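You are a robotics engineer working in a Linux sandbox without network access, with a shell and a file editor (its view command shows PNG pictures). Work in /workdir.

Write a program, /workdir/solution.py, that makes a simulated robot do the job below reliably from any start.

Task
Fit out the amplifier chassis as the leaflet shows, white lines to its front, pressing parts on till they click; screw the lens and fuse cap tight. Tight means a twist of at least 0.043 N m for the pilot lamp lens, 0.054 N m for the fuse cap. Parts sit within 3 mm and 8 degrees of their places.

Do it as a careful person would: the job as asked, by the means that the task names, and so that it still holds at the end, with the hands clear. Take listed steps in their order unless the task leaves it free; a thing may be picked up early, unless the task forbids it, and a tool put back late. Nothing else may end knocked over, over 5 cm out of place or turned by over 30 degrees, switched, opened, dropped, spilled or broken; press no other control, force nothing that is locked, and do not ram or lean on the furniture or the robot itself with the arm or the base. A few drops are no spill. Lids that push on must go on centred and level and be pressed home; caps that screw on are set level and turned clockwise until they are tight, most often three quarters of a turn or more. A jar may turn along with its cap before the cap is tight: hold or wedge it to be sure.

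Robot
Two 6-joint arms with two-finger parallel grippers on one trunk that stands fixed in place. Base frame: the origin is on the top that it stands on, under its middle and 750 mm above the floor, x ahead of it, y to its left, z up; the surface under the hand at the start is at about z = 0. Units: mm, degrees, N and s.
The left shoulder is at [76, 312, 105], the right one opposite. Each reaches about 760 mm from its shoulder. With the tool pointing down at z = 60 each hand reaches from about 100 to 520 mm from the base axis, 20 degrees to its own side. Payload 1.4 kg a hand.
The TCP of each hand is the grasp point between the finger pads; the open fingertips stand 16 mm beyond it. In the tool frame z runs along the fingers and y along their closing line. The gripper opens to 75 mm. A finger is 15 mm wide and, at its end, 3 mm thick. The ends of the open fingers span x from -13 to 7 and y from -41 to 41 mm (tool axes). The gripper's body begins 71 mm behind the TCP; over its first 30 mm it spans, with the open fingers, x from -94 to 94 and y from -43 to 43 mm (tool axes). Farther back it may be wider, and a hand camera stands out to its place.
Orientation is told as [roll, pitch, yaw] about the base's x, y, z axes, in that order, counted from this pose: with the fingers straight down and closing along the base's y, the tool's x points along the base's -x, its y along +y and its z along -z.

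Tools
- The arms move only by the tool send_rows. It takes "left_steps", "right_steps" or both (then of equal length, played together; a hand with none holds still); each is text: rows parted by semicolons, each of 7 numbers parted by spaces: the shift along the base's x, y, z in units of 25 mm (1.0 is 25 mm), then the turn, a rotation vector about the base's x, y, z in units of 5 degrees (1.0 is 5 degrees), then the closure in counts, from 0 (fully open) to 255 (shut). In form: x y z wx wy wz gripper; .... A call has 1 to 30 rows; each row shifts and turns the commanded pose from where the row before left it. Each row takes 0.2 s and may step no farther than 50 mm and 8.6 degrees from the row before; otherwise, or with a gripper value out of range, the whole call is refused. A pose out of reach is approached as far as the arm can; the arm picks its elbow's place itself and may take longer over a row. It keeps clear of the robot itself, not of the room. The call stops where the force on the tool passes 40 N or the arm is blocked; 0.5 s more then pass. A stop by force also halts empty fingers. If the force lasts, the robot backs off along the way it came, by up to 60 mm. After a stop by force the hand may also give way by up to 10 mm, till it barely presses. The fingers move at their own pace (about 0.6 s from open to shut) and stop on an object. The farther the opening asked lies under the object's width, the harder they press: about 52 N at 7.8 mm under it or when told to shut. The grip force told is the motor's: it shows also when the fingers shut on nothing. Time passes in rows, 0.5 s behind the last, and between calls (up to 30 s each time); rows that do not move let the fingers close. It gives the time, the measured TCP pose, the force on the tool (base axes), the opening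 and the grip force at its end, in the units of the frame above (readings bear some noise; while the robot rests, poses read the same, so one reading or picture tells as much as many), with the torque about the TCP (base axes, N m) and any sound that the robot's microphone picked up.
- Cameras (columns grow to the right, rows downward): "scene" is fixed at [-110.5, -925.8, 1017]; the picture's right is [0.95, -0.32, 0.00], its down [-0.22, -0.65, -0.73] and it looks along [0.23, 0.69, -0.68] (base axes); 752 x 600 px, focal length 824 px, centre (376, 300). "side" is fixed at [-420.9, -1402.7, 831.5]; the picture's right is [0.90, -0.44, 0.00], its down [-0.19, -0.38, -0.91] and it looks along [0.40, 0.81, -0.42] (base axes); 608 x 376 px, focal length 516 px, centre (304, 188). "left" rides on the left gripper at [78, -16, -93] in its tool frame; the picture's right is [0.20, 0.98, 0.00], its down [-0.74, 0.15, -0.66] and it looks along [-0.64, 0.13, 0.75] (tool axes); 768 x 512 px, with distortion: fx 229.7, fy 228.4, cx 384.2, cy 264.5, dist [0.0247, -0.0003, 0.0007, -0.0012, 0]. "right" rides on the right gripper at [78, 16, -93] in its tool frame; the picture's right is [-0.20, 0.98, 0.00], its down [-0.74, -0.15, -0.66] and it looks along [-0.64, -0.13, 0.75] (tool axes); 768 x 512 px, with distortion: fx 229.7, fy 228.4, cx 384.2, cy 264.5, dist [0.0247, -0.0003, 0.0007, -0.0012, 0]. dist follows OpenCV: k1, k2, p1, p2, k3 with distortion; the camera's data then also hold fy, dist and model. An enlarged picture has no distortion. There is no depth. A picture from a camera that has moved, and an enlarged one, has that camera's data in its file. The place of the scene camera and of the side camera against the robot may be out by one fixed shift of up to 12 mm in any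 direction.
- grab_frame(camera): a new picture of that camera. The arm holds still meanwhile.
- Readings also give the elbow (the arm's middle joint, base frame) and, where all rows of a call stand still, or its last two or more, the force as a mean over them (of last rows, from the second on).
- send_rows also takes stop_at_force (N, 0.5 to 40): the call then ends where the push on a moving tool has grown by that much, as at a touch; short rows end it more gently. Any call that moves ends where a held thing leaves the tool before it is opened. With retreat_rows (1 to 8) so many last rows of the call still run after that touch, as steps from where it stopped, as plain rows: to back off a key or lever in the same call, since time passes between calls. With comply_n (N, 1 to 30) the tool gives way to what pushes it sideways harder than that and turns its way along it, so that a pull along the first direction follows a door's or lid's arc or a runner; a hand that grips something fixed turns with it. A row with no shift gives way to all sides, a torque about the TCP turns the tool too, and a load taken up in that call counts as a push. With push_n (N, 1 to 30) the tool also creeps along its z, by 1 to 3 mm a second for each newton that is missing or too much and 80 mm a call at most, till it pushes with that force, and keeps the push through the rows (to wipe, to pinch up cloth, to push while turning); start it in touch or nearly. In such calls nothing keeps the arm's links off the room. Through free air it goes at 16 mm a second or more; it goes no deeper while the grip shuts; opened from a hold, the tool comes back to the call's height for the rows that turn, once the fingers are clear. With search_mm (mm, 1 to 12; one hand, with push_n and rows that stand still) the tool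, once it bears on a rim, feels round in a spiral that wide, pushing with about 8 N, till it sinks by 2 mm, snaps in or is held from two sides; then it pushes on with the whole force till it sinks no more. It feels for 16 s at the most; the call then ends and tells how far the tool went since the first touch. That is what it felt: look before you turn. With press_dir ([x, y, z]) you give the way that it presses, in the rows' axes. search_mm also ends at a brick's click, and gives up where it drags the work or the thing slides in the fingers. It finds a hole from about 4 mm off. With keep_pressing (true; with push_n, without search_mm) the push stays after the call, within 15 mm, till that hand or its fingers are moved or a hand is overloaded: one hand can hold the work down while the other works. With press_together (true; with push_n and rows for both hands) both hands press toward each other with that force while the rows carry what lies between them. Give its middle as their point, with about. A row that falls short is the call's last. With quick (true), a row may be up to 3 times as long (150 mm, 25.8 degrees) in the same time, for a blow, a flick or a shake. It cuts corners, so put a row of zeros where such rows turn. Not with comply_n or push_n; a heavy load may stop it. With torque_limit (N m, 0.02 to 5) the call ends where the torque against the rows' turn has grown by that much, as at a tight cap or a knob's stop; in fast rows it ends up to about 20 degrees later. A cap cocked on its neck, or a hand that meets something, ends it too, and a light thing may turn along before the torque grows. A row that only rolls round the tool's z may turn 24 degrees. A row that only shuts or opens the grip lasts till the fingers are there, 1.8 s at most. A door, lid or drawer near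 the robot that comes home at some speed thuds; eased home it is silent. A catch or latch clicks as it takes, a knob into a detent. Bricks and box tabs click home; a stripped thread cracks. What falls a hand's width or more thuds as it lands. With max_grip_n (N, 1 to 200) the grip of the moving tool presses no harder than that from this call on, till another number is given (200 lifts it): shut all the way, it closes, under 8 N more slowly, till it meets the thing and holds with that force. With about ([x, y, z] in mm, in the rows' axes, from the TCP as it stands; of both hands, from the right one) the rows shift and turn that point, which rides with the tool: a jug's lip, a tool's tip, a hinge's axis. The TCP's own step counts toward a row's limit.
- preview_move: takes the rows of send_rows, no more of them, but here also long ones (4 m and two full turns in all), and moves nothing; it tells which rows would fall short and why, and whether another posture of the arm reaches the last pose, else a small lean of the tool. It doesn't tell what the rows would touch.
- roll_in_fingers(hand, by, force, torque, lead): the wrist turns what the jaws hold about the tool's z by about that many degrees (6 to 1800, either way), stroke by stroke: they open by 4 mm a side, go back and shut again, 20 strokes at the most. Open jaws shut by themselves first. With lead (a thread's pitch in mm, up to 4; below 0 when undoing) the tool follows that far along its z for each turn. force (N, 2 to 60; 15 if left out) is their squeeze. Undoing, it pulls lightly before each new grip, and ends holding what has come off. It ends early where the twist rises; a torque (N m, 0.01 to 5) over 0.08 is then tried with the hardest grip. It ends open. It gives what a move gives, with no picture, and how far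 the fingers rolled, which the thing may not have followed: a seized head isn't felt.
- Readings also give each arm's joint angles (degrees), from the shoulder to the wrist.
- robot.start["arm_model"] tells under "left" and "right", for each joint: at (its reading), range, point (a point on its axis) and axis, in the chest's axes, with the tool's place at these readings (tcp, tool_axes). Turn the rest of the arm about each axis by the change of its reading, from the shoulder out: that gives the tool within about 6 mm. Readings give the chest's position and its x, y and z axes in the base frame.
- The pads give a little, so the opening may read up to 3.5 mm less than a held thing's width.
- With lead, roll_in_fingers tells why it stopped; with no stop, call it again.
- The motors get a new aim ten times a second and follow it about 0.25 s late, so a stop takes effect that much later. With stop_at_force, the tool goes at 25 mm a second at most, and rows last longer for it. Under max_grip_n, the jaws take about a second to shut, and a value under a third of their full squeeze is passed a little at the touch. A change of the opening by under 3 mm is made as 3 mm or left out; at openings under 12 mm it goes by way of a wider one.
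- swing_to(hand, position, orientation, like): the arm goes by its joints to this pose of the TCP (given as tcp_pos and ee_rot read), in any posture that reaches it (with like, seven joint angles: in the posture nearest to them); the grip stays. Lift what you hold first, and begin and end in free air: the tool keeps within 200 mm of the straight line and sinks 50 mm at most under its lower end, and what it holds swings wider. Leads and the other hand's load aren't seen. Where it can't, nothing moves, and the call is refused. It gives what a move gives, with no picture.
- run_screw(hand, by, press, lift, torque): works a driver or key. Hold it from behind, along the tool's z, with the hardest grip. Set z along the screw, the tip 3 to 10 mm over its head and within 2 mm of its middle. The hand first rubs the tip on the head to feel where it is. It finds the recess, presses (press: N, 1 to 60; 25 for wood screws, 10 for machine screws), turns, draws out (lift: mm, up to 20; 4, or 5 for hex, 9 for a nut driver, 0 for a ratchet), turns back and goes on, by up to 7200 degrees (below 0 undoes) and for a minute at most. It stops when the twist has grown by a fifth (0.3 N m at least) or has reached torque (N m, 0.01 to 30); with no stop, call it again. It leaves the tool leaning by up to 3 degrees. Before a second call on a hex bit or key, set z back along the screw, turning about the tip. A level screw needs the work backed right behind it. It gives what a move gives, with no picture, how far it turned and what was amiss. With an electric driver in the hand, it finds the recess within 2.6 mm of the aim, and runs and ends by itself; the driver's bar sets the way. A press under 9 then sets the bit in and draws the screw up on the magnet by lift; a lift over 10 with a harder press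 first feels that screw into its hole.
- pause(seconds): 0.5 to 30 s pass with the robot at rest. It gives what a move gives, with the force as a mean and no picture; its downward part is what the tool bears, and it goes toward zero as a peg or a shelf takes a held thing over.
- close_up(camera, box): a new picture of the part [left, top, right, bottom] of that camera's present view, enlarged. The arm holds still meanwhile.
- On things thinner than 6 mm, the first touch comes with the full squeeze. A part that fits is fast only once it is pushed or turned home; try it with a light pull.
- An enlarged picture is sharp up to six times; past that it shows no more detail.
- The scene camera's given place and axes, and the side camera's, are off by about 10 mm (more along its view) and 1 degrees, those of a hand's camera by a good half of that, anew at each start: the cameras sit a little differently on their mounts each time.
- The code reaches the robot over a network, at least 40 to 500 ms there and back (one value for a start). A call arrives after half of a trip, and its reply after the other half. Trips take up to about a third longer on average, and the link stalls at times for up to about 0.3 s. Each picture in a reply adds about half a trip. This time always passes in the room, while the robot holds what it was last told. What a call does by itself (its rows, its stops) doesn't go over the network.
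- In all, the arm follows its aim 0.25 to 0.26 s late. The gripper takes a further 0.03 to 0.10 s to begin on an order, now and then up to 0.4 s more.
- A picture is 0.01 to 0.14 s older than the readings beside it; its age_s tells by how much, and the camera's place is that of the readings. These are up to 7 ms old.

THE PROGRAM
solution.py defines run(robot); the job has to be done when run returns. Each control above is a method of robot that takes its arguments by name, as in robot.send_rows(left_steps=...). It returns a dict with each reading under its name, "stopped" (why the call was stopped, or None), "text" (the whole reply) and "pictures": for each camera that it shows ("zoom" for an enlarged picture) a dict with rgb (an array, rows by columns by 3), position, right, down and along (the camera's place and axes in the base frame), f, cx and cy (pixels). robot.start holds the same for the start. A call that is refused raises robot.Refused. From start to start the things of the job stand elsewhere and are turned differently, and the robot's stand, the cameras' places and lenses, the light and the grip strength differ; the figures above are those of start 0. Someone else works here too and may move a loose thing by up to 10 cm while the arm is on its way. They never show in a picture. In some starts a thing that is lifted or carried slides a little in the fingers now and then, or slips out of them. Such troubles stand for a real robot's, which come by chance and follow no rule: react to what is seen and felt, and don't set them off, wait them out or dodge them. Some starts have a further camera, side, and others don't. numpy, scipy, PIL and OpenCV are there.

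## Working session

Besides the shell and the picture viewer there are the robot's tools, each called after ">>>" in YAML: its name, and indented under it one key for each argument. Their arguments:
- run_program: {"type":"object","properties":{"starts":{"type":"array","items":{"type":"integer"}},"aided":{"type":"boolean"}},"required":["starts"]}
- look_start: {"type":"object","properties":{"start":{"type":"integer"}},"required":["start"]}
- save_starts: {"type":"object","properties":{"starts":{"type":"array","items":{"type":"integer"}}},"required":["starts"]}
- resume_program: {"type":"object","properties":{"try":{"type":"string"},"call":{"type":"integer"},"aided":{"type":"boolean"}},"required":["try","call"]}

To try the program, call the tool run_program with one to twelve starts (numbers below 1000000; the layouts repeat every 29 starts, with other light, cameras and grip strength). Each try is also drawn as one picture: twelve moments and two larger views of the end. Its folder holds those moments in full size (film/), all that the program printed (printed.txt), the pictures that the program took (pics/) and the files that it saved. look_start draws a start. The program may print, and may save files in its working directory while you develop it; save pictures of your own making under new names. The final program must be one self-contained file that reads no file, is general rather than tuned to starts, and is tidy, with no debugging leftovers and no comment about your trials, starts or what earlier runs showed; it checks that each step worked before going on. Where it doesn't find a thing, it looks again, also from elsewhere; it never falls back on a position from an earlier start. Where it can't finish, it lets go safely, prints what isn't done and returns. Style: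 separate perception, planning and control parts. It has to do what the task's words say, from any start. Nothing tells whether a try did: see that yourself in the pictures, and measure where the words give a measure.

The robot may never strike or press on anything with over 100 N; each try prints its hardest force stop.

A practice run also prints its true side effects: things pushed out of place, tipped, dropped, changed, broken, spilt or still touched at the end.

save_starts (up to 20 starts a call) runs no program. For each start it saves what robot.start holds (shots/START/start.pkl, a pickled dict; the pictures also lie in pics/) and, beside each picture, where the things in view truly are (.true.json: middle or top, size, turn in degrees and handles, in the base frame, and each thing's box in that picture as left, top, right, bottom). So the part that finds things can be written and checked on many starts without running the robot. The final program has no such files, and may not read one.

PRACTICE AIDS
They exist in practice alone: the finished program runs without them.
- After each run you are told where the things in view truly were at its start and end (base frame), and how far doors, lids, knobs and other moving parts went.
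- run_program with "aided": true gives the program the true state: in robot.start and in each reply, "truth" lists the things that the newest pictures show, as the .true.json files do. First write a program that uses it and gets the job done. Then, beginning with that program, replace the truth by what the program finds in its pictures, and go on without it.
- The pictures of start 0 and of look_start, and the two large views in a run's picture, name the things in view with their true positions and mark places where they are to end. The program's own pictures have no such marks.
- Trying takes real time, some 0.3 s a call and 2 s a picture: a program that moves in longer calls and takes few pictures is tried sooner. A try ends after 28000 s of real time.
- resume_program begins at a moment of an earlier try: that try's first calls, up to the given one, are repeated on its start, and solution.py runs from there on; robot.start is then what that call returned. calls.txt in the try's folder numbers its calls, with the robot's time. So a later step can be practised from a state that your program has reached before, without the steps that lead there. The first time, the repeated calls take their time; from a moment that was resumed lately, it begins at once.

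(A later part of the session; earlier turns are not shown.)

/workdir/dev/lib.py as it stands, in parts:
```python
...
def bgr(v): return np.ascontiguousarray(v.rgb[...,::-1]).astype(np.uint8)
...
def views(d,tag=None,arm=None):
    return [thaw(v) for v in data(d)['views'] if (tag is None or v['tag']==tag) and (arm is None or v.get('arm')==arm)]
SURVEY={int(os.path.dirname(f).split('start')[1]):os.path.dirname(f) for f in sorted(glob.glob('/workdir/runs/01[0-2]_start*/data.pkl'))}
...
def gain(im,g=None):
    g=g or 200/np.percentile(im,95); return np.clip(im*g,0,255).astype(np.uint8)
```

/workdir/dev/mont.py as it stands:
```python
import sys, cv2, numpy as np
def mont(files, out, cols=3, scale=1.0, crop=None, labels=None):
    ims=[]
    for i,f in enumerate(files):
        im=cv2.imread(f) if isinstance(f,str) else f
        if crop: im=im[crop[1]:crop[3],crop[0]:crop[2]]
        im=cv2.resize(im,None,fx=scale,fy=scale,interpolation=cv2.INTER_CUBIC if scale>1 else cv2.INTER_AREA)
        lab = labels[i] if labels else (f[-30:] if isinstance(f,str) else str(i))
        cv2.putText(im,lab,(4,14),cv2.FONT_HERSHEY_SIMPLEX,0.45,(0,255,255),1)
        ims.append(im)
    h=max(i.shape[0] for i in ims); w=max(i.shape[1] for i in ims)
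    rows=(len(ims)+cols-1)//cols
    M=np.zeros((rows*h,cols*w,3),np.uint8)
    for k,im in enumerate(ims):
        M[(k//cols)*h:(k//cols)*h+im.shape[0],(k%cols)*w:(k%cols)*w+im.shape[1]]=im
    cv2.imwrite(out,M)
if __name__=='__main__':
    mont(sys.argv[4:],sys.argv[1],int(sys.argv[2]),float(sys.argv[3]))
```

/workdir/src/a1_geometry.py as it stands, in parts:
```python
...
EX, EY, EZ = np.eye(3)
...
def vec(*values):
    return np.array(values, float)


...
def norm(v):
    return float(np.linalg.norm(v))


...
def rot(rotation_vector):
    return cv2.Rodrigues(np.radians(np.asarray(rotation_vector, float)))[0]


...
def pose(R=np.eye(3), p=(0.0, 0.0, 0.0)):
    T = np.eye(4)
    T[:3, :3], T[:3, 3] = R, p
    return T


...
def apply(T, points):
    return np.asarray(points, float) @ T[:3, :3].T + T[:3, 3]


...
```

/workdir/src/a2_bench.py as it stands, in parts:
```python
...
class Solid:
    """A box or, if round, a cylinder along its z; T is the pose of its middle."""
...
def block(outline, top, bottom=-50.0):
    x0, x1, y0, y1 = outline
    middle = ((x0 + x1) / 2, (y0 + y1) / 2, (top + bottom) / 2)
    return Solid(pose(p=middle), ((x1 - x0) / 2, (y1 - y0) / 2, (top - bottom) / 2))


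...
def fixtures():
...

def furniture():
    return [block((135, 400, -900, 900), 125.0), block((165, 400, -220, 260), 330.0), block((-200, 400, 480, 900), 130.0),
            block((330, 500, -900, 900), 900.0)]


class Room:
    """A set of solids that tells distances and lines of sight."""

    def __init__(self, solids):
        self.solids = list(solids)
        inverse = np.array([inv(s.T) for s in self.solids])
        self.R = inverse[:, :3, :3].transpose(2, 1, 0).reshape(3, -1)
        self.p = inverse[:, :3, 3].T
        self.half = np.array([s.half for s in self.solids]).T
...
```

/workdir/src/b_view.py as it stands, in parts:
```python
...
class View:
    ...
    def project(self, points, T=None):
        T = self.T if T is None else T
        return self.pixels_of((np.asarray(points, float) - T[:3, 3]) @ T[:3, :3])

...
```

View /workdir/v/voxl.png

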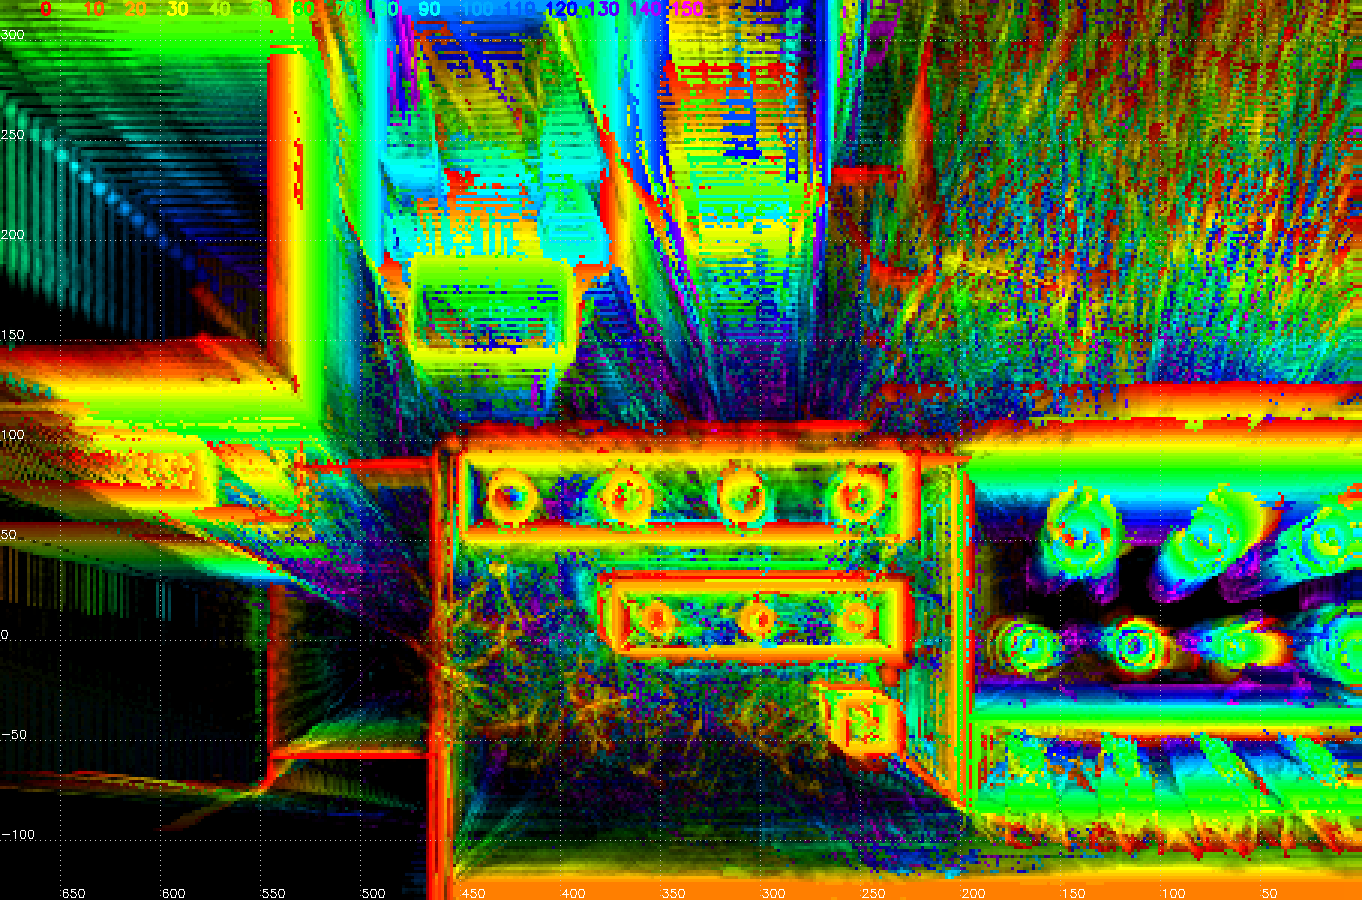

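View /workdir/v/voxr.png

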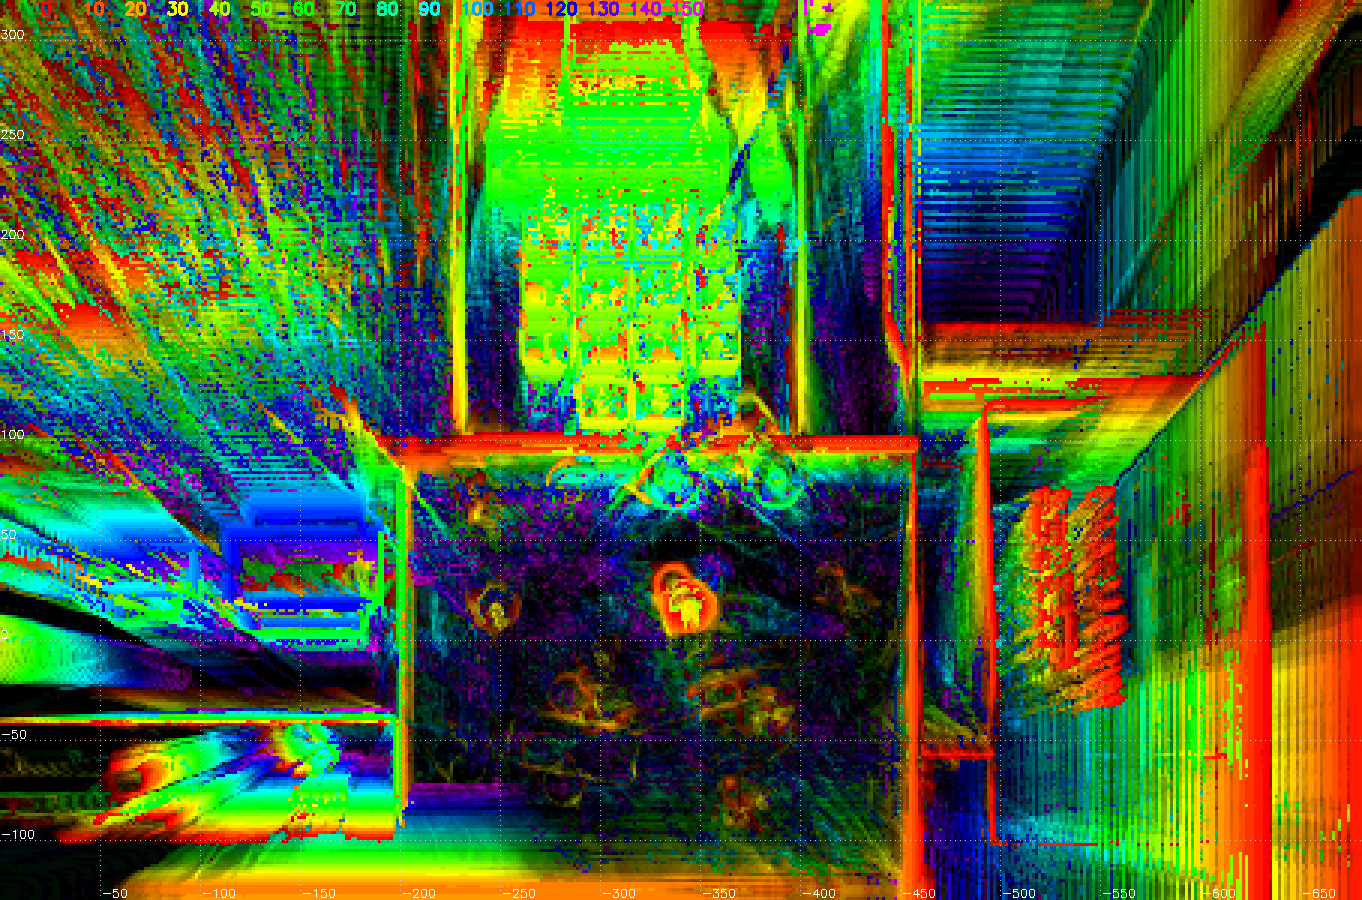

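```bash
cd /workdir; python3 - <<'E'
s=open('/workdir/src/a2_bench.py').read()
i=s.index('def furniture'); j=s.index('class Room')
s=s[:i]+'''def furniture():
    leaflet = Solid(pose(rot(EY * 20), (150, 0, 0)) @ pose(p=(30, 0, 150)), (30, 210, 170))
    return [leaflet,
            block((141, 190, 395, 475), 40.0, 33.0), block((186, 330, 374, 491), 90.0),  # label printer, its tray
            block((205, 330, 268, 348), 120.0),  # stapler
            block((56, 122, 527, 720), 28.0), block((118, 330, 527, 720), 52.0),  # scale
            block((-74, 40, 544, 700), 80.0),  # carton
            block((100, 215, -402, -227), 42.0), block((215, 330, -402, -227), 70.0),  # calculator
            block((118, 330, -700, -445), 32.0),  # tray
            block((330, 500, -900, 900), 900.0)]  # wall


'''+s[j:]
open('/workdir/src/a2_bench.py','w').write(s)
E
cat >> dev/lib.py <<'E'
def draw_solids(im,v,solids,c=(0,255,0),s=1):
    import itertools
    for so in solids:
        h=so.half
        if so.round:
            a=np.linspace(0,2*np.pi,24); L=[np.stack([h[0]*np.cos(a),h[0]*np.sin(a),0*a+z],1) for z in(-h[2],h[2])]
        else:
            C=[vec(*k)*h for k in itertools.product((-1,1),repeat=3)]; L=[np.linspace(a,b,30) for a in C for b in C if (a!=b).sum()==1 and (a<=b).all()]
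        for l in L:
            P=apply(so.T,l); P[:,2]=np.maximum(P[:,2],0); ok=((P-v.eye)@v.T[:3,2]>0.35*np.linalg.norm(P-v.eye,axis=1)); px=v.project(P)[ok]*s-0.5
            if len(px)>1: cv2.polylines(im,[np.clip(px*8,-1e5,1e5).astype(np.int32)],False,c,1,cv2.LINE_AA,3)
    return im
E
cat > dev/t14.py <<'E'
exec(open('/workdir/dev/lib.py').read())
S=furniture()[:-1]+fixtures()[5:7]
L=views(SURVEY[7],'whole','left'); R=views(SURVEY[7],'whole','right')
mont([draw_solids(gain(bgr(v)),v,S) for v in (L[6],L[8],L[9],L[11],L[0],L[14],R[0],R[7])],'v/m1.png',2)
E
python3 dev/t14.py
```

```text
(no output)
```

View /workdir/v/m1.png

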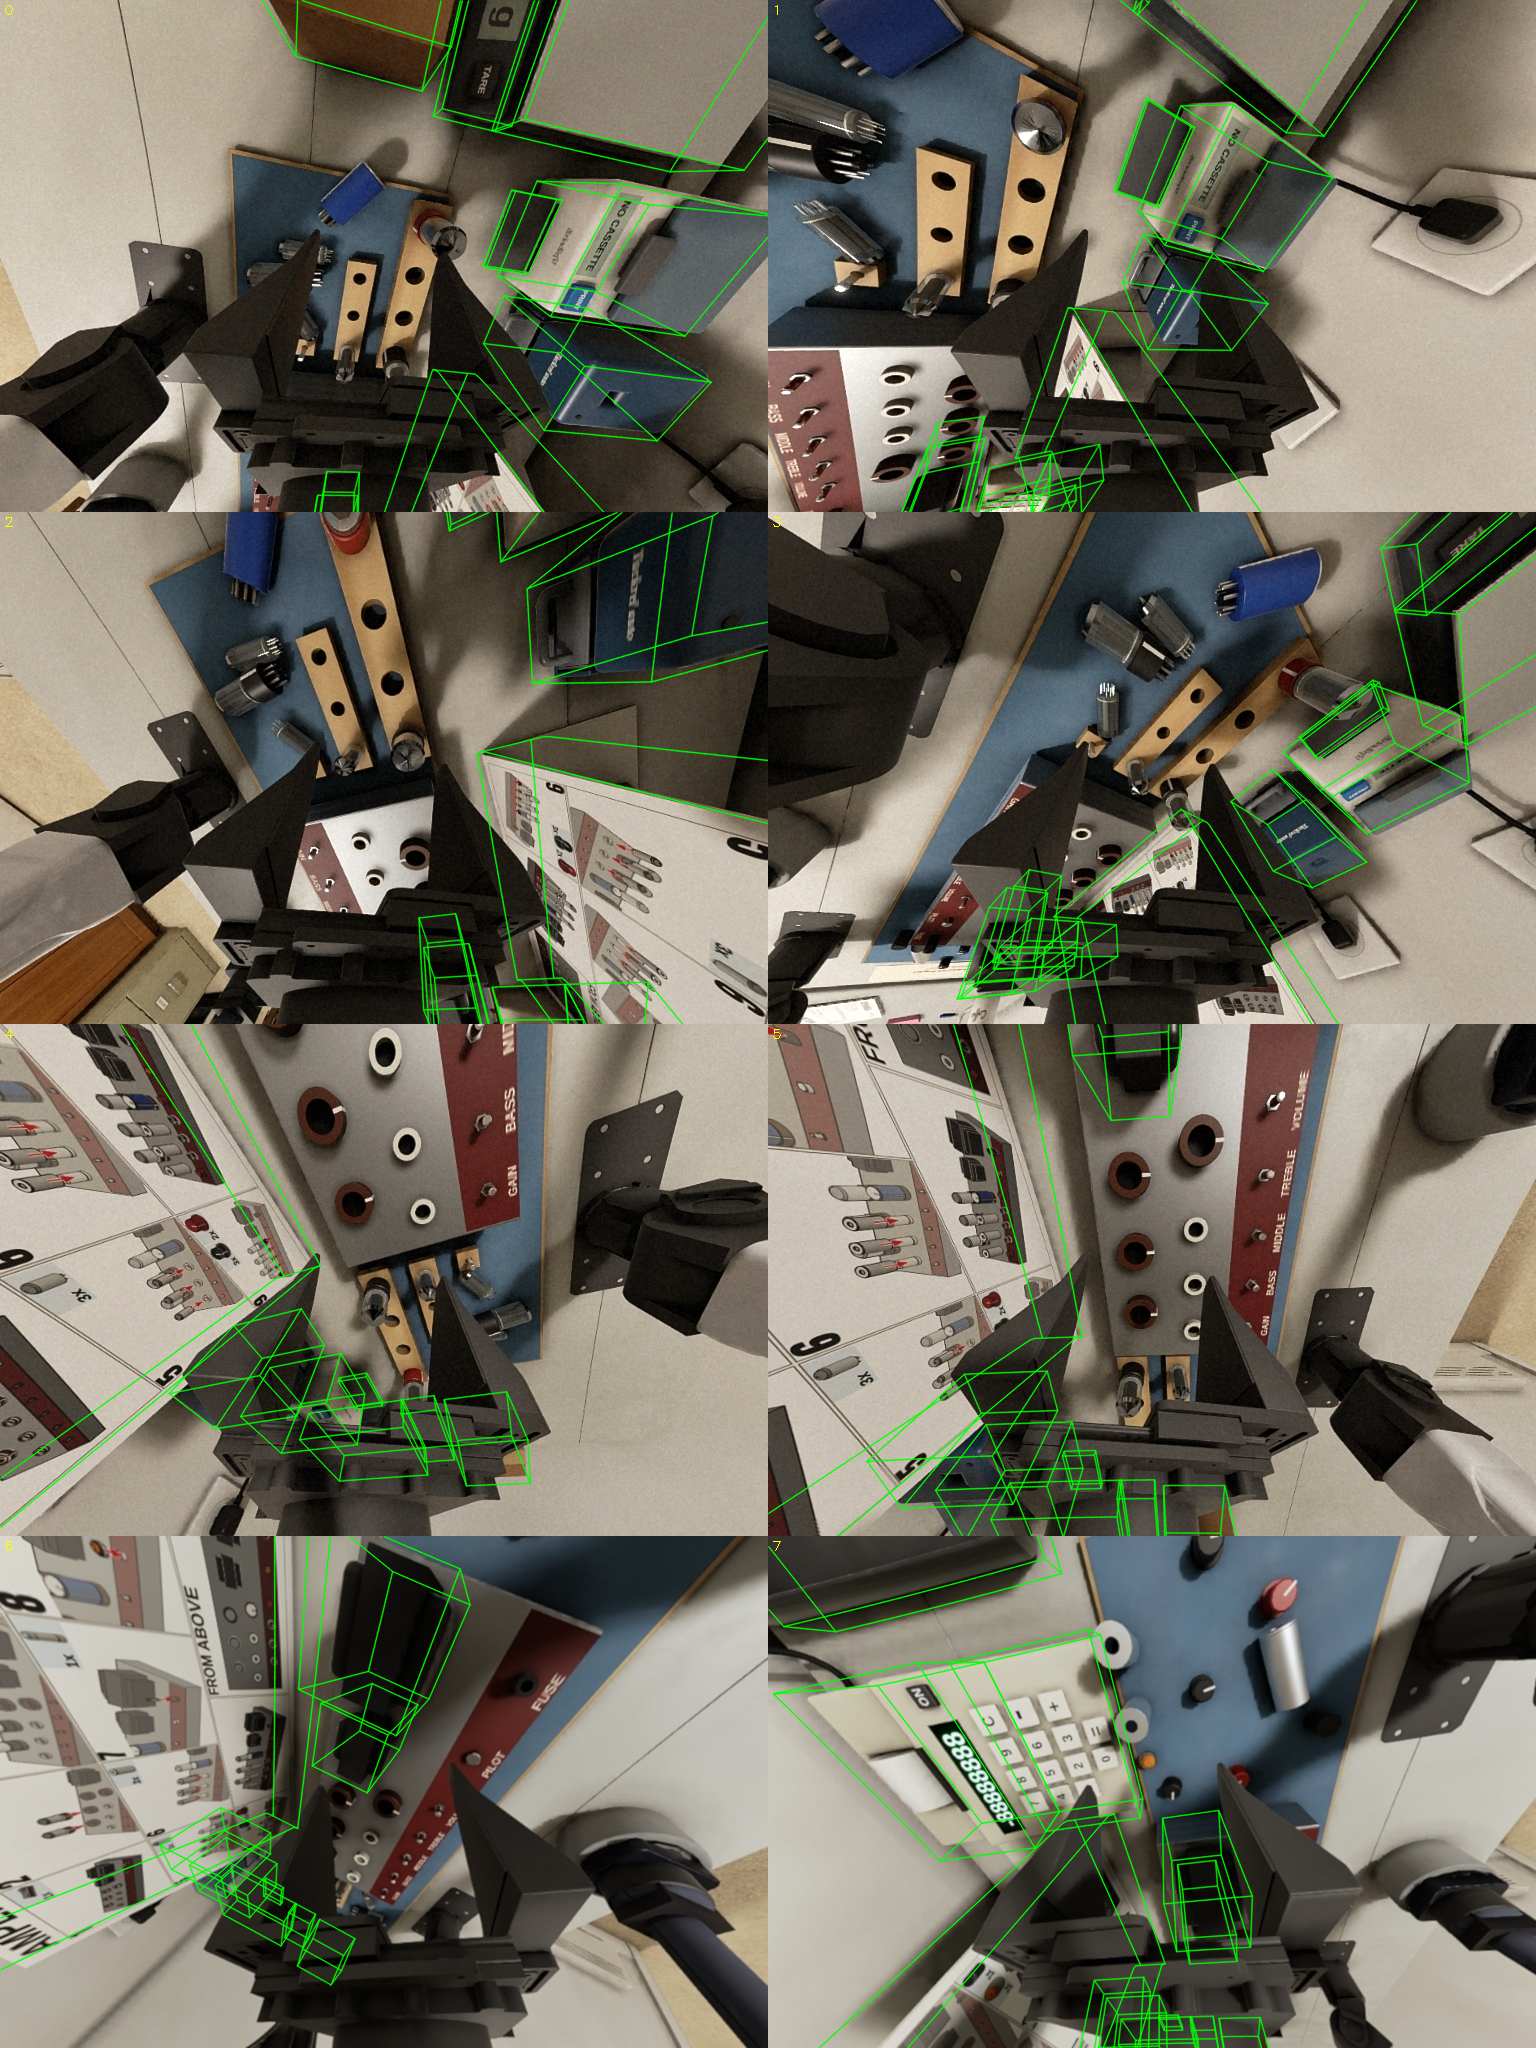

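```bash
cd /workdir && ls -la . src exp dev && wc -l src/*.py
```

```text
.:
total 92
drwxr-xr-x 10 agent agent  4096 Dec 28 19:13 .
drwxr-xr-x 22 root  root   4096 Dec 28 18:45 ..
drwxr-xr-x  2 agent agent  4096 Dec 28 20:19 dev
drwxr-xr-x  2 agent agent  4096 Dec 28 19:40 exp
drwxr-xr-x  2 agent agent  4096 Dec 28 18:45 pics
drwxr-xr-x 39 agent agent  4096 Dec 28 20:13 runs
drwxr-xr-x 31 agent agent  4096 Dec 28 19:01 shots
-rw-r--r--  1 agent agent 48953 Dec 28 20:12 solution.py
drwxr-xr-x  2 agent agent  4096 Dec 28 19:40 src
drwxr-xr-x  3 agent agent  4096 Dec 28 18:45 start0
drwxr-xr-x  2 agent agent  4096 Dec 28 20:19 v

dev:
total 348
drwxr-xr-x  2 agent agent   4096 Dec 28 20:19 .
drwxr-xr-x 10 agent agent   4096 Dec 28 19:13 ..
-rw-r--r--  1 agent agent   5745 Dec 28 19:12 ba.py
-rw-r--r--  1 agent agent  24914 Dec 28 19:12 ba0.pkl
-rw-r--r--  1 agent agent  18206 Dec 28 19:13 ba1.pkl
-rw-r--r--  1 agent agent   2244 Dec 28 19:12 ba2.py
-rw-r--r--  1 agent agent 205256 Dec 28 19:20 cal.pkl
-rw-r--r--  1 agent agent   3361 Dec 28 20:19 lib.py
-rw-r--r--  1 agent agent    919 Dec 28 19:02 mont.py
-rw-r--r--  1 agent agent    996 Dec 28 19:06 t1.py
-rw-r--r--  1 agent agent    631 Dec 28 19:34 t10.py
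-rw-r--r--  1 agent agent    954 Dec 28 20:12 t11.py
-rw-r--r--  1 agent agent   1673 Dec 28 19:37 t12.py
-rw-r--r--  1 agent agent    792 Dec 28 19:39 t13.py
-rw-r--r--  1 agent agent    250 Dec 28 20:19 t14.py
-rw-r--r--  1 agent agent   1121 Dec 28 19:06 t2.py
-rw-r--r--  1 agent agent    331 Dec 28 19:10 t3.py
-rw-r--r--  1 agent agent    393 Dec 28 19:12 t4.py
-rw-r--r--  1 agent agent   1017 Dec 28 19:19 t5.py
-rw-r--r--  1 agent agent   2643 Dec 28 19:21 t6.py
-rw-r--r--  1 agent agent    792 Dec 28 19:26 t7.py
-rw-r--r--  1 agent agent   1142 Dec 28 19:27 t8.py
-rw-r--r--  1 agent agent   1889 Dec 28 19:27 t9.py
-rw-r--r--  1 agent agent    929 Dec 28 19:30 tab.py
-rw-r--r--  1 agent agent   1822 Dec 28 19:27 v8.pkl
-rw-r--r--  1 agent agent   2099 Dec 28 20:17 vox.py

exp:
total 32
drwxr-xr-x  2 agent agent 4096 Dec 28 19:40 .
drwxr-xr-x 10 agent agent 4096 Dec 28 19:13 ..
-rw-r--r--  1 agent agent 2777 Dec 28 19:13 base0.py
-rw-r--r--  1 agent agent  725 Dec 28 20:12 base1.py
-rw-r--r--  1 agent agent 1667 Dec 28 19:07 e1.py
-rw-r--r--  1 agent agent 2271 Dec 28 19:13 e2.py
-rw-r--r--  1 agent agent 1678 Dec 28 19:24 e3.py
-rw-r--r--  1 agent agent 2964 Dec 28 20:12 e4.py

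src:
total 64
drwxr-xr-x  2 agent agent  4096 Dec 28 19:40 .
drwxr-xr-x 10 agent agent  4096 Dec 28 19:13 ..
-rw-r--r--  1 agent agent  6404 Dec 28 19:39 a1_geometry.py
-rw-r--r--  1 agent agent  4493 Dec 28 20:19 a2_bench.py
-rw-r--r--  1 agent agent  3178 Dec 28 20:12 b_view.py
-rw-r--r--  1 agent agent 16054 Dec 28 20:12 c_register.py
-rw-r--r--  1 agent agent  6400 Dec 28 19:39 f_paths.py
-rw-r--r--  1 agent agent  5250 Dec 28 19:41 h_arm.py
-rw-r--r--  1 agent agent  3960 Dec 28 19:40 i_cell.py
  191 src/a1_geometry.py
   98 src/a2_bench.py
   72 src/b_view.py
  340 src/c_register.py
  140 src/f_paths.py
  112 src/h_arm.py
   85 src/i_cell.py
 1038 total
```

```bash
cd /workdir && cat src/a1_geometry.py src/a2_bench.py src/b_view.py
```

```text
import functools
import math

import cv2
import numpy as np
from scipy import ndimage
from scipy.optimize import least_squares
from scipy.spatial.transform import Rotation

# ======================================================================================
# Geometry. Lengths are in mm, angles in degrees; a pose is a 4 x 4 matrix.
# ======================================================================================

EX, EY, EZ = np.eye(3)
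TOOL_DOWN = np.diag([-1.0, 1.0, -1.0])


def vec(*values):
    return np.array(values, float)


def unit(v):
    v = np.asarray(v, float)
    return v / (np.linalg.norm(v, axis=-1, keepdims=True) + 1e-12)


def norm(v):
    return float(np.linalg.norm(v))


def cross(a, b):
    return vec(a[1] * b[2] - a[2] * b[1], a[2] * b[0] - a[0] * b[2], a[0] * b[1] - a[1] * b[0])


def wrap(angle):
    return (angle + 180.0) % 360.0 - 180.0


def heading(v):
    return math.degrees(math.atan2(v[1], v[0]))


def level(angle):
    """The horizontal unit vector with this heading."""
    return vec(math.cos(math.radians(angle)), math.sin(math.radians(angle)), 0.0)


def angle_between(a, b):
    return math.degrees(math.acos(np.clip(unit(a) @ unit(b), -1.0, 1.0)))


def rot(rotation_vector):
    return cv2.Rodrigues(np.radians(np.asarray(rotation_vector, float)))[0]


def rotvec(R):
    return Rotation.from_matrix(R[:3, :3]).as_rotvec(degrees=True)


def align(a, b):
    """The smallest rotation that takes direction a to direction b."""
    axis = cross(unit(a), unit(b))
    return rot(unit(axis) * angle_between(a, b))


def pose(R=np.eye(3), p=(0.0, 0.0, 0.0)):
    T = np.eye(4)
    T[:3, :3], T[:3, 3] = R, p
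    return T


def inv(T):
    return pose(T[:3, :3].T, -T[:3, :3].T @ T[:3, 3])


def apply(T, points):
    return np.asarray(points, float) @ T[:3, :3].T + T[:3, 3]


def shifted(T, shift):
    return pose(T[:3, :3], T[:3, 3] + shift)


def turned(T, rotation_vector, about):
    R = rot(rotation_vector)
    return pose(R @ T[:3, :3], about + R @ (T[:3, 3] - about))


def blend(A, B, share):
    R = rot(share * rotvec(B[:3, :3] @ A[:3, :3].T)) @ A[:3, :3]
    return pose(R, A[:3, 3] + share * (B[:3, 3] - A[:3, 3]))


def pose_gap(A, B):
    """The distance and the angle between two poses."""
    return norm(A[:3, 3] - B[:3, 3]), norm(rotvec(A[:3, :3] @ B[:3, :3].T))


def frame_on_axis(axis, front=EX):
    """A rotation whose z is the axis and whose x lies toward front."""
    z = unit(axis)
    if abs(z @ unit(front)) > 0.99:
        front = EY if abs(z[1]) < 0.9 else EZ
    y = unit(cross(z, front))
    return np.column_stack([cross(y, z), y, z])


# ======================================================================================
# Arm kinematics. The joints are swing, shoulder, elbow, wrist pitch, wrist yaw and roll,
# all with the right arm's signs and with the wrist yaw counted from straight.
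# ======================================================================================


class Kinematics:
    SHOULDER_OUT = 20.0
    UPPER_ARM = 264.0
    FOREARM = 252.24
    FOREARM_BEND = 13.76
    WRIST = 74.0
    HAND = vec(44.0, 0.0, 166.3)
    HAND_WEIGHT_AT = vec(-35.0, 0.0, -95.0)

    def __init__(self, model, chest):
        self.sign = model["axis"][0][2]
        self.sign_of_side = 1 if model["point"][0][1] > 0 else -1
        self.base = vec(*model["point"][0][:2], 0.0) + vec(0.0, 0.0, chest[2])
        ends = np.array([self.from_reading([r[k] for r in model["range"]]) for k in (0, 1)])
        self.low, self.high = ends.min(0), ends.max(0)

    def from_reading(self, a):
        s = self.sign
        return vec(s * a[0], a[1], a[3], a[4], s * (a[5] - 90.0), s * a[6])

    def chain(self, q):
        """The shoulder, elbow, wrist and hand root as points, and the tool's pose."""
        out = level(q[0])
        side = vec(-out[1], out[0], 0.0)

        def way(pitch):
            return out * math.sin(math.radians(pitch)) + EZ * math.cos(math.radians(pitch))

        shoulder = self.base + self.SHOULDER_OUT * out
        elbow = shoulder + self.UPPER_ARM * way(q[1])
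        wrist = elbow + self.FOREARM * way(q[1] + q[2] - self.FOREARM_BEND)
        z = way(q[1] + q[2] + q[3])
        root = wrist + self.WRIST * z
        R = np.column_stack([cross(side, z), side, z]) @ rot(EX * q[4]) @ rot(EZ * q[5])
        return np.array([shoulder, elbow, wrist, root]), pose(R, root + R @ self.HAND)

    def forward(self, q):
        return self.chain(q)[1]

    def loads(self, q):
        """The lever, in units of 100 mm, that the hand's weight has about each joint."""
        (shoulder, elbow, wrist, root), T = self.chain(q)
        side = level(q[0] + 90.0)
        axes = np.array([EZ, side, side, side, cross(side, unit(root - wrist)), T[:3, 2]])
        arms = apply(T, self.HAND_WEIGHT_AT) - np.array([shoulder, shoulder, elbow, wrist, root, root])
        return (arms[:, 0] * axes[:, 1] - arms[:, 1] * axes[:, 0]) / 100.0

    def inverse(self, T):
        """The joints for a tool pose, whatever their limits; None out of reach."""
        R = T[:3, :3]
        root = T[:3, 3] - R @ self.HAND - self.base
        swing = heading(root)
        out = level(swing)
        side = vec(-out[1], out[0], 0.0)
        z = R[:, 2]
        yaw = -math.degrees(math.asin(max(-1.0, min(1.0, z @ side))))
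        pitch = math.atan2(z @ out, z[2]) % (2 * math.pi)
        r = root @ out - self.WRIST * math.sin(pitch) - self.SHOULDER_OUT
        h = root[2] - self.WRIST * math.cos(pitch)
        a, b = self.UPPER_ARM, self.FOREARM
        c = (r * r + h * h - a * a - b * b) / (2 * a * b)
        if abs(c) > 0.995:
            return None
        bend = math.acos(c)
        shoulder = math.degrees(math.atan2(r, h) - math.atan2(b * math.sin(bend), a + b * c))
        elbow = math.degrees(bend) + self.FOREARM_BEND
        x = out * math.cos(pitch) - EZ * math.sin(pitch)
        roll = math.degrees(math.atan2(-x @ R[:, 1], x @ R[:, 0]))
        return vec(swing, shoulder, elbow, math.degrees(pitch) - shoulder - elbow, yaw, roll)

    def margin(self, q):
        """How far the joints stay from their limits."""
        return -99.0 if q is None else float(min((q - self.low).min(), (self.high - q).min()))


def pose_from_reading(position, roll_pitch_yaw):
    R = Rotation.from_euler("xyz", roll_pitch_yaw, degrees=True).as_matrix()
    return pose(R @ TOOL_DOWN, position)


# ======================================================================================
# The workplace. All places are in the bench frame: its origin is on the table under the
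# middle of the chassis, x points to the chassis's back, y to its left and z up. Where the
# bench stands against the robot is found anew at each start.
# ======================================================================================

MAT_TOP, CHASSIS_TOP = 9.0, 59.0
MAT = (-125.0, 92.0, -456.0, 456.0)
CHASSIS = (-85.0, 85.0, -200.0, 200.0)
STRIP = (-83.4, -37.6, -197.0, 197.0)
BIG_RACK, BIG_RACK_TOP = (52.0, 92.0, 228.0, 449.0), 24.6
SMALL_RACK, SMALL_RACK_TOP = (-4.8, 27.2, 232.0, 372.0), 21.2
BIG_HOLES = [vec(72.1, 251.0 + 58.0 * i, BIG_RACK_TOP) for i in range(4)]
SMALL_HOLES = [vec(11.2, 252.0 + 50.0 * i, SMALL_RACK_TOP) for i in range(3)]
FUSE_STAND = vec(-42.4, 247.4, 21.0)
OCTAL_SOCKETS = [vec(51, 140, 73), vec(51, 78, 73), vec(51, 16, 73), vec(-5, -4, 73)]
NOVAL_SOCKETS = [vec(-3, 165, 67.2), vec(-3, 113, 67.2), vec(-3, 61, 67.2)]
SHAFTS = [vec(-59, 165 - 48 * i, 72) for i in range(5)]
PILOT_STUD = vec(-59, -95, 68)
FUSE_HOLDER = vec(-59, -160, 79)


class Solid:
    """A box or, if round, a cylinder along its z; T is the pose of its middle."""

    def __init__(self, T, half, round=False):
        self.T, self.half, self.round = T, vec(*half), round


def block(outline, top, bottom=-50.0):
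    x0, x1, y0, y1 = outline
    middle = ((x0 + x1) / 2, (y0 + y1) / 2, (top + bottom) / 2)
    return Solid(pose(p=middle), ((x1 - x0) / 2, (y1 - y0) / 2, (top - bottom) / 2))


def rod(a, b, radius):
    return Solid(pose(frame_on_axis(b - a), (a + b) / 2), (radius, radius, norm(b - a) / 2), True)


def post(top, radius):
    return rod(top * (1, 1, 0), top, radius)


def fixtures():
    solids = [block((-900, 900, -1200, 1200), 0.0), block(MAT, MAT_TOP), block(CHASSIS, CHASSIS_TOP),
              block(BIG_RACK, BIG_RACK_TOP), block(SMALL_RACK, SMALL_RACK_TOP),
              block((14, 72, -100, -40), 110.0), block((5, 80, -192, -110), 128.0),
              post(FUSE_STAND, 16.0), post(PILOT_STUD, 6.0), post(FUSE_HOLDER, 6.7)]
    solids += [post(p, 16.3) for p in OCTAL_SOCKETS] + [post(p, 10.6) for p in NOVAL_SOCKETS]
    return solids + [post(p, 3.2) for p in SHAFTS]


def furniture():
    leaflet = Solid(pose(rot(EY * 20), (150, 0, 0)) @ pose(p=(30, 0, 150)), (30, 210, 170))
    return [leaflet,
            block((141, 190, 395, 475), 40.0, 33.0), block((186, 330, 374, 491), 90.0),  # label printer, its tray
            block((205, 330, 268, 348), 120.0),  # stapler
            block((56, 122, 527, 720), 28.0), block((118, 330, 527, 720), 52.0),  # scale
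            block((-74, 40, 544, 700), 80.0),  # carton
            block((100, 215, -402, -227), 42.0), block((215, 330, -402, -227), 70.0),  # calculator
            block((118, 330, -700, -445), 32.0),  # tray
            block((330, 500, -900, 900), 900.0)]  # wall


class Room:
    """A set of solids that tells distances and lines of sight."""

    def __init__(self, solids):
        self.solids = list(solids)
        inverse = np.array([inv(s.T) for s in self.solids])
        self.R = inverse[:, :3, :3].transpose(2, 1, 0).reshape(3, -1)
        self.p = inverse[:, :3, 3].T
        self.half = np.array([s.half for s in self.solids]).T
        self.round = np.array([s.round for s in self.solids])

    def _local(self, points):
        return (points @ self.R).reshape(len(points), 3, -1) + self.p

    def distances(self, points):
        """The signed distance of each point (rows) from each solid (columns)."""
        c = np.abs(self._local(points))
        x = np.where(self.round, np.hypot(c[:, 0], c[:, 1]), c[:, 0]) - self.half[0]
        y = np.where(self.round, x, c[:, 1] - self.half[1])
        z = c[:, 2] - self.half[2]
        outside = np.maximum(x, 0) ** 2 + np.maximum(y, 0) ** 2 * ~self.round + np.maximum(z, 0) ** 2
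        return np.sqrt(outside) + np.minimum(np.maximum(np.maximum(x, y), z), 0)

    def hides(self, eye, points):
        """Whether a solid stands between the eye and each point."""
        a = self._local(points)
        d = self._local(eye[None]) - a + 1e-9
        half = np.maximum(self.half - 1.0, 0.1)
        half[:2] *= np.where(self.round, 0.9, 1.0)
        t0, t1 = (-half - a) / d, (half - a) / d
        enter, leave = np.minimum(t0, t1).max(1), np.maximum(t0, t1).min(1)
        return ((enter < leave) & (leave > 0) & (enter < 1)).any(1)


# ======================================================================================
# Perception: pictures
# ======================================================================================


class View:
    """A picture with its lens and the pose T of its camera."""

    def __init__(self, picture, T=None):
        self.rgb = np.ascontiguousarray(picture["rgb"], np.uint8)
        self.past_fingers = EZ
        self.height, self.width = self.rgb.shape[:2]
        self.f = vec(picture["f"], picture.get("fy", picture["f"]))
        self.centre = vec(picture["cx"], picture["cy"])
        self.dist = np.asarray(picture.get("dist", np.zeros(5)), float)
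        axes = np.column_stack([picture["right"], picture["down"], picture["along"]])
        self.T = pose(Rotation.from_matrix(axes).as_matrix(), picture["position"]) if T is None else T

    @property
    def eye(self):
        return self.T[:3, 3]

    def blurred(self, sigma=0.7):
        return cv2.GaussianBlur(self.rgb.astype(np.float32), (0, 0), sigma)

    def _distort(self, n):
        if not self.dist.any():
            return n
        k1, k2, p1, p2 = self.dist[:4]
        x, y = n[..., 0], n[..., 1]
        r2 = np.minimum(x * x + y * y, 9.0)
        radial = 1 + k1 * r2 + k2 * r2 * r2
        return np.stack([x * radial + 2 * p1 * x * y + p2 * (r2 + 2 * x * x),
                         y * radial + 2 * p2 * x * y + p1 * (r2 + 2 * y * y)], -1)

    def project(self, points, T=None):
        T = self.T if T is None else T
        return self.pixels_of((np.asarray(points, float) - T[:3, 3]) @ T[:3, :3])

    def pixels_of(self, c):
        """The pixels of points given in the camera's own axes."""
        return self._distort(c[..., :2] / np.maximum(c[..., 2:], 1e-3)) * self.f + self.centre

    def shows(self, points, border=2):
        """Whether the points lie in the picture, and clear of the hand's own fingers."""
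        c = (np.asarray(points, float) - self.eye) @ self.T[:3, :3]
        return self.inside(self.pixels_of(c), border) & (c[..., 2] > 20) & (c @ self.past_fingers > 0)

    def rays(self, pixels):
        wanted = (np.asarray(pixels, float) - self.centre) / self.f
        n = wanted.copy()
        for _ in range(6):
            n += wanted - self._distort(n)
        return unit(np.concatenate([n, np.ones_like(n[..., :1])], -1)) @ self.T[:3, :3].T

    def on_plane(self, pixels, z):
        d = self.rays(pixels)
        return self.eye + d * ((z - self.eye[2]) / np.minimum(d[..., 2:], -1e-3))

    def inside(self, pixels, border=2):
        x, y = pixels[..., 0], pixels[..., 1]
        return (x > border) & (y > border) & (x < self.width - 1 - border) & (y < self.height - 1 - border)

    @staticmethod
    def sample(pixels, image):
        flat = np.clip(np.asarray(pixels).reshape(-1, 2), -9999, 9999).astype(np.float32) - 0.5
        rows = -(-len(flat) // 4096)
        grid = np.resize(flat, (rows, 4096, 2)) if rows > 1 else flat[None]
        got = cv2.remap(image, grid, None, cv2.INTER_LINEAR, borderMode=cv2.BORDER_REPLICATE)
        return got.reshape((-1,) + image.shape[2:])[:len(flat)].reshape(pixels.shape[:-1] + image.shape[2:])
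```

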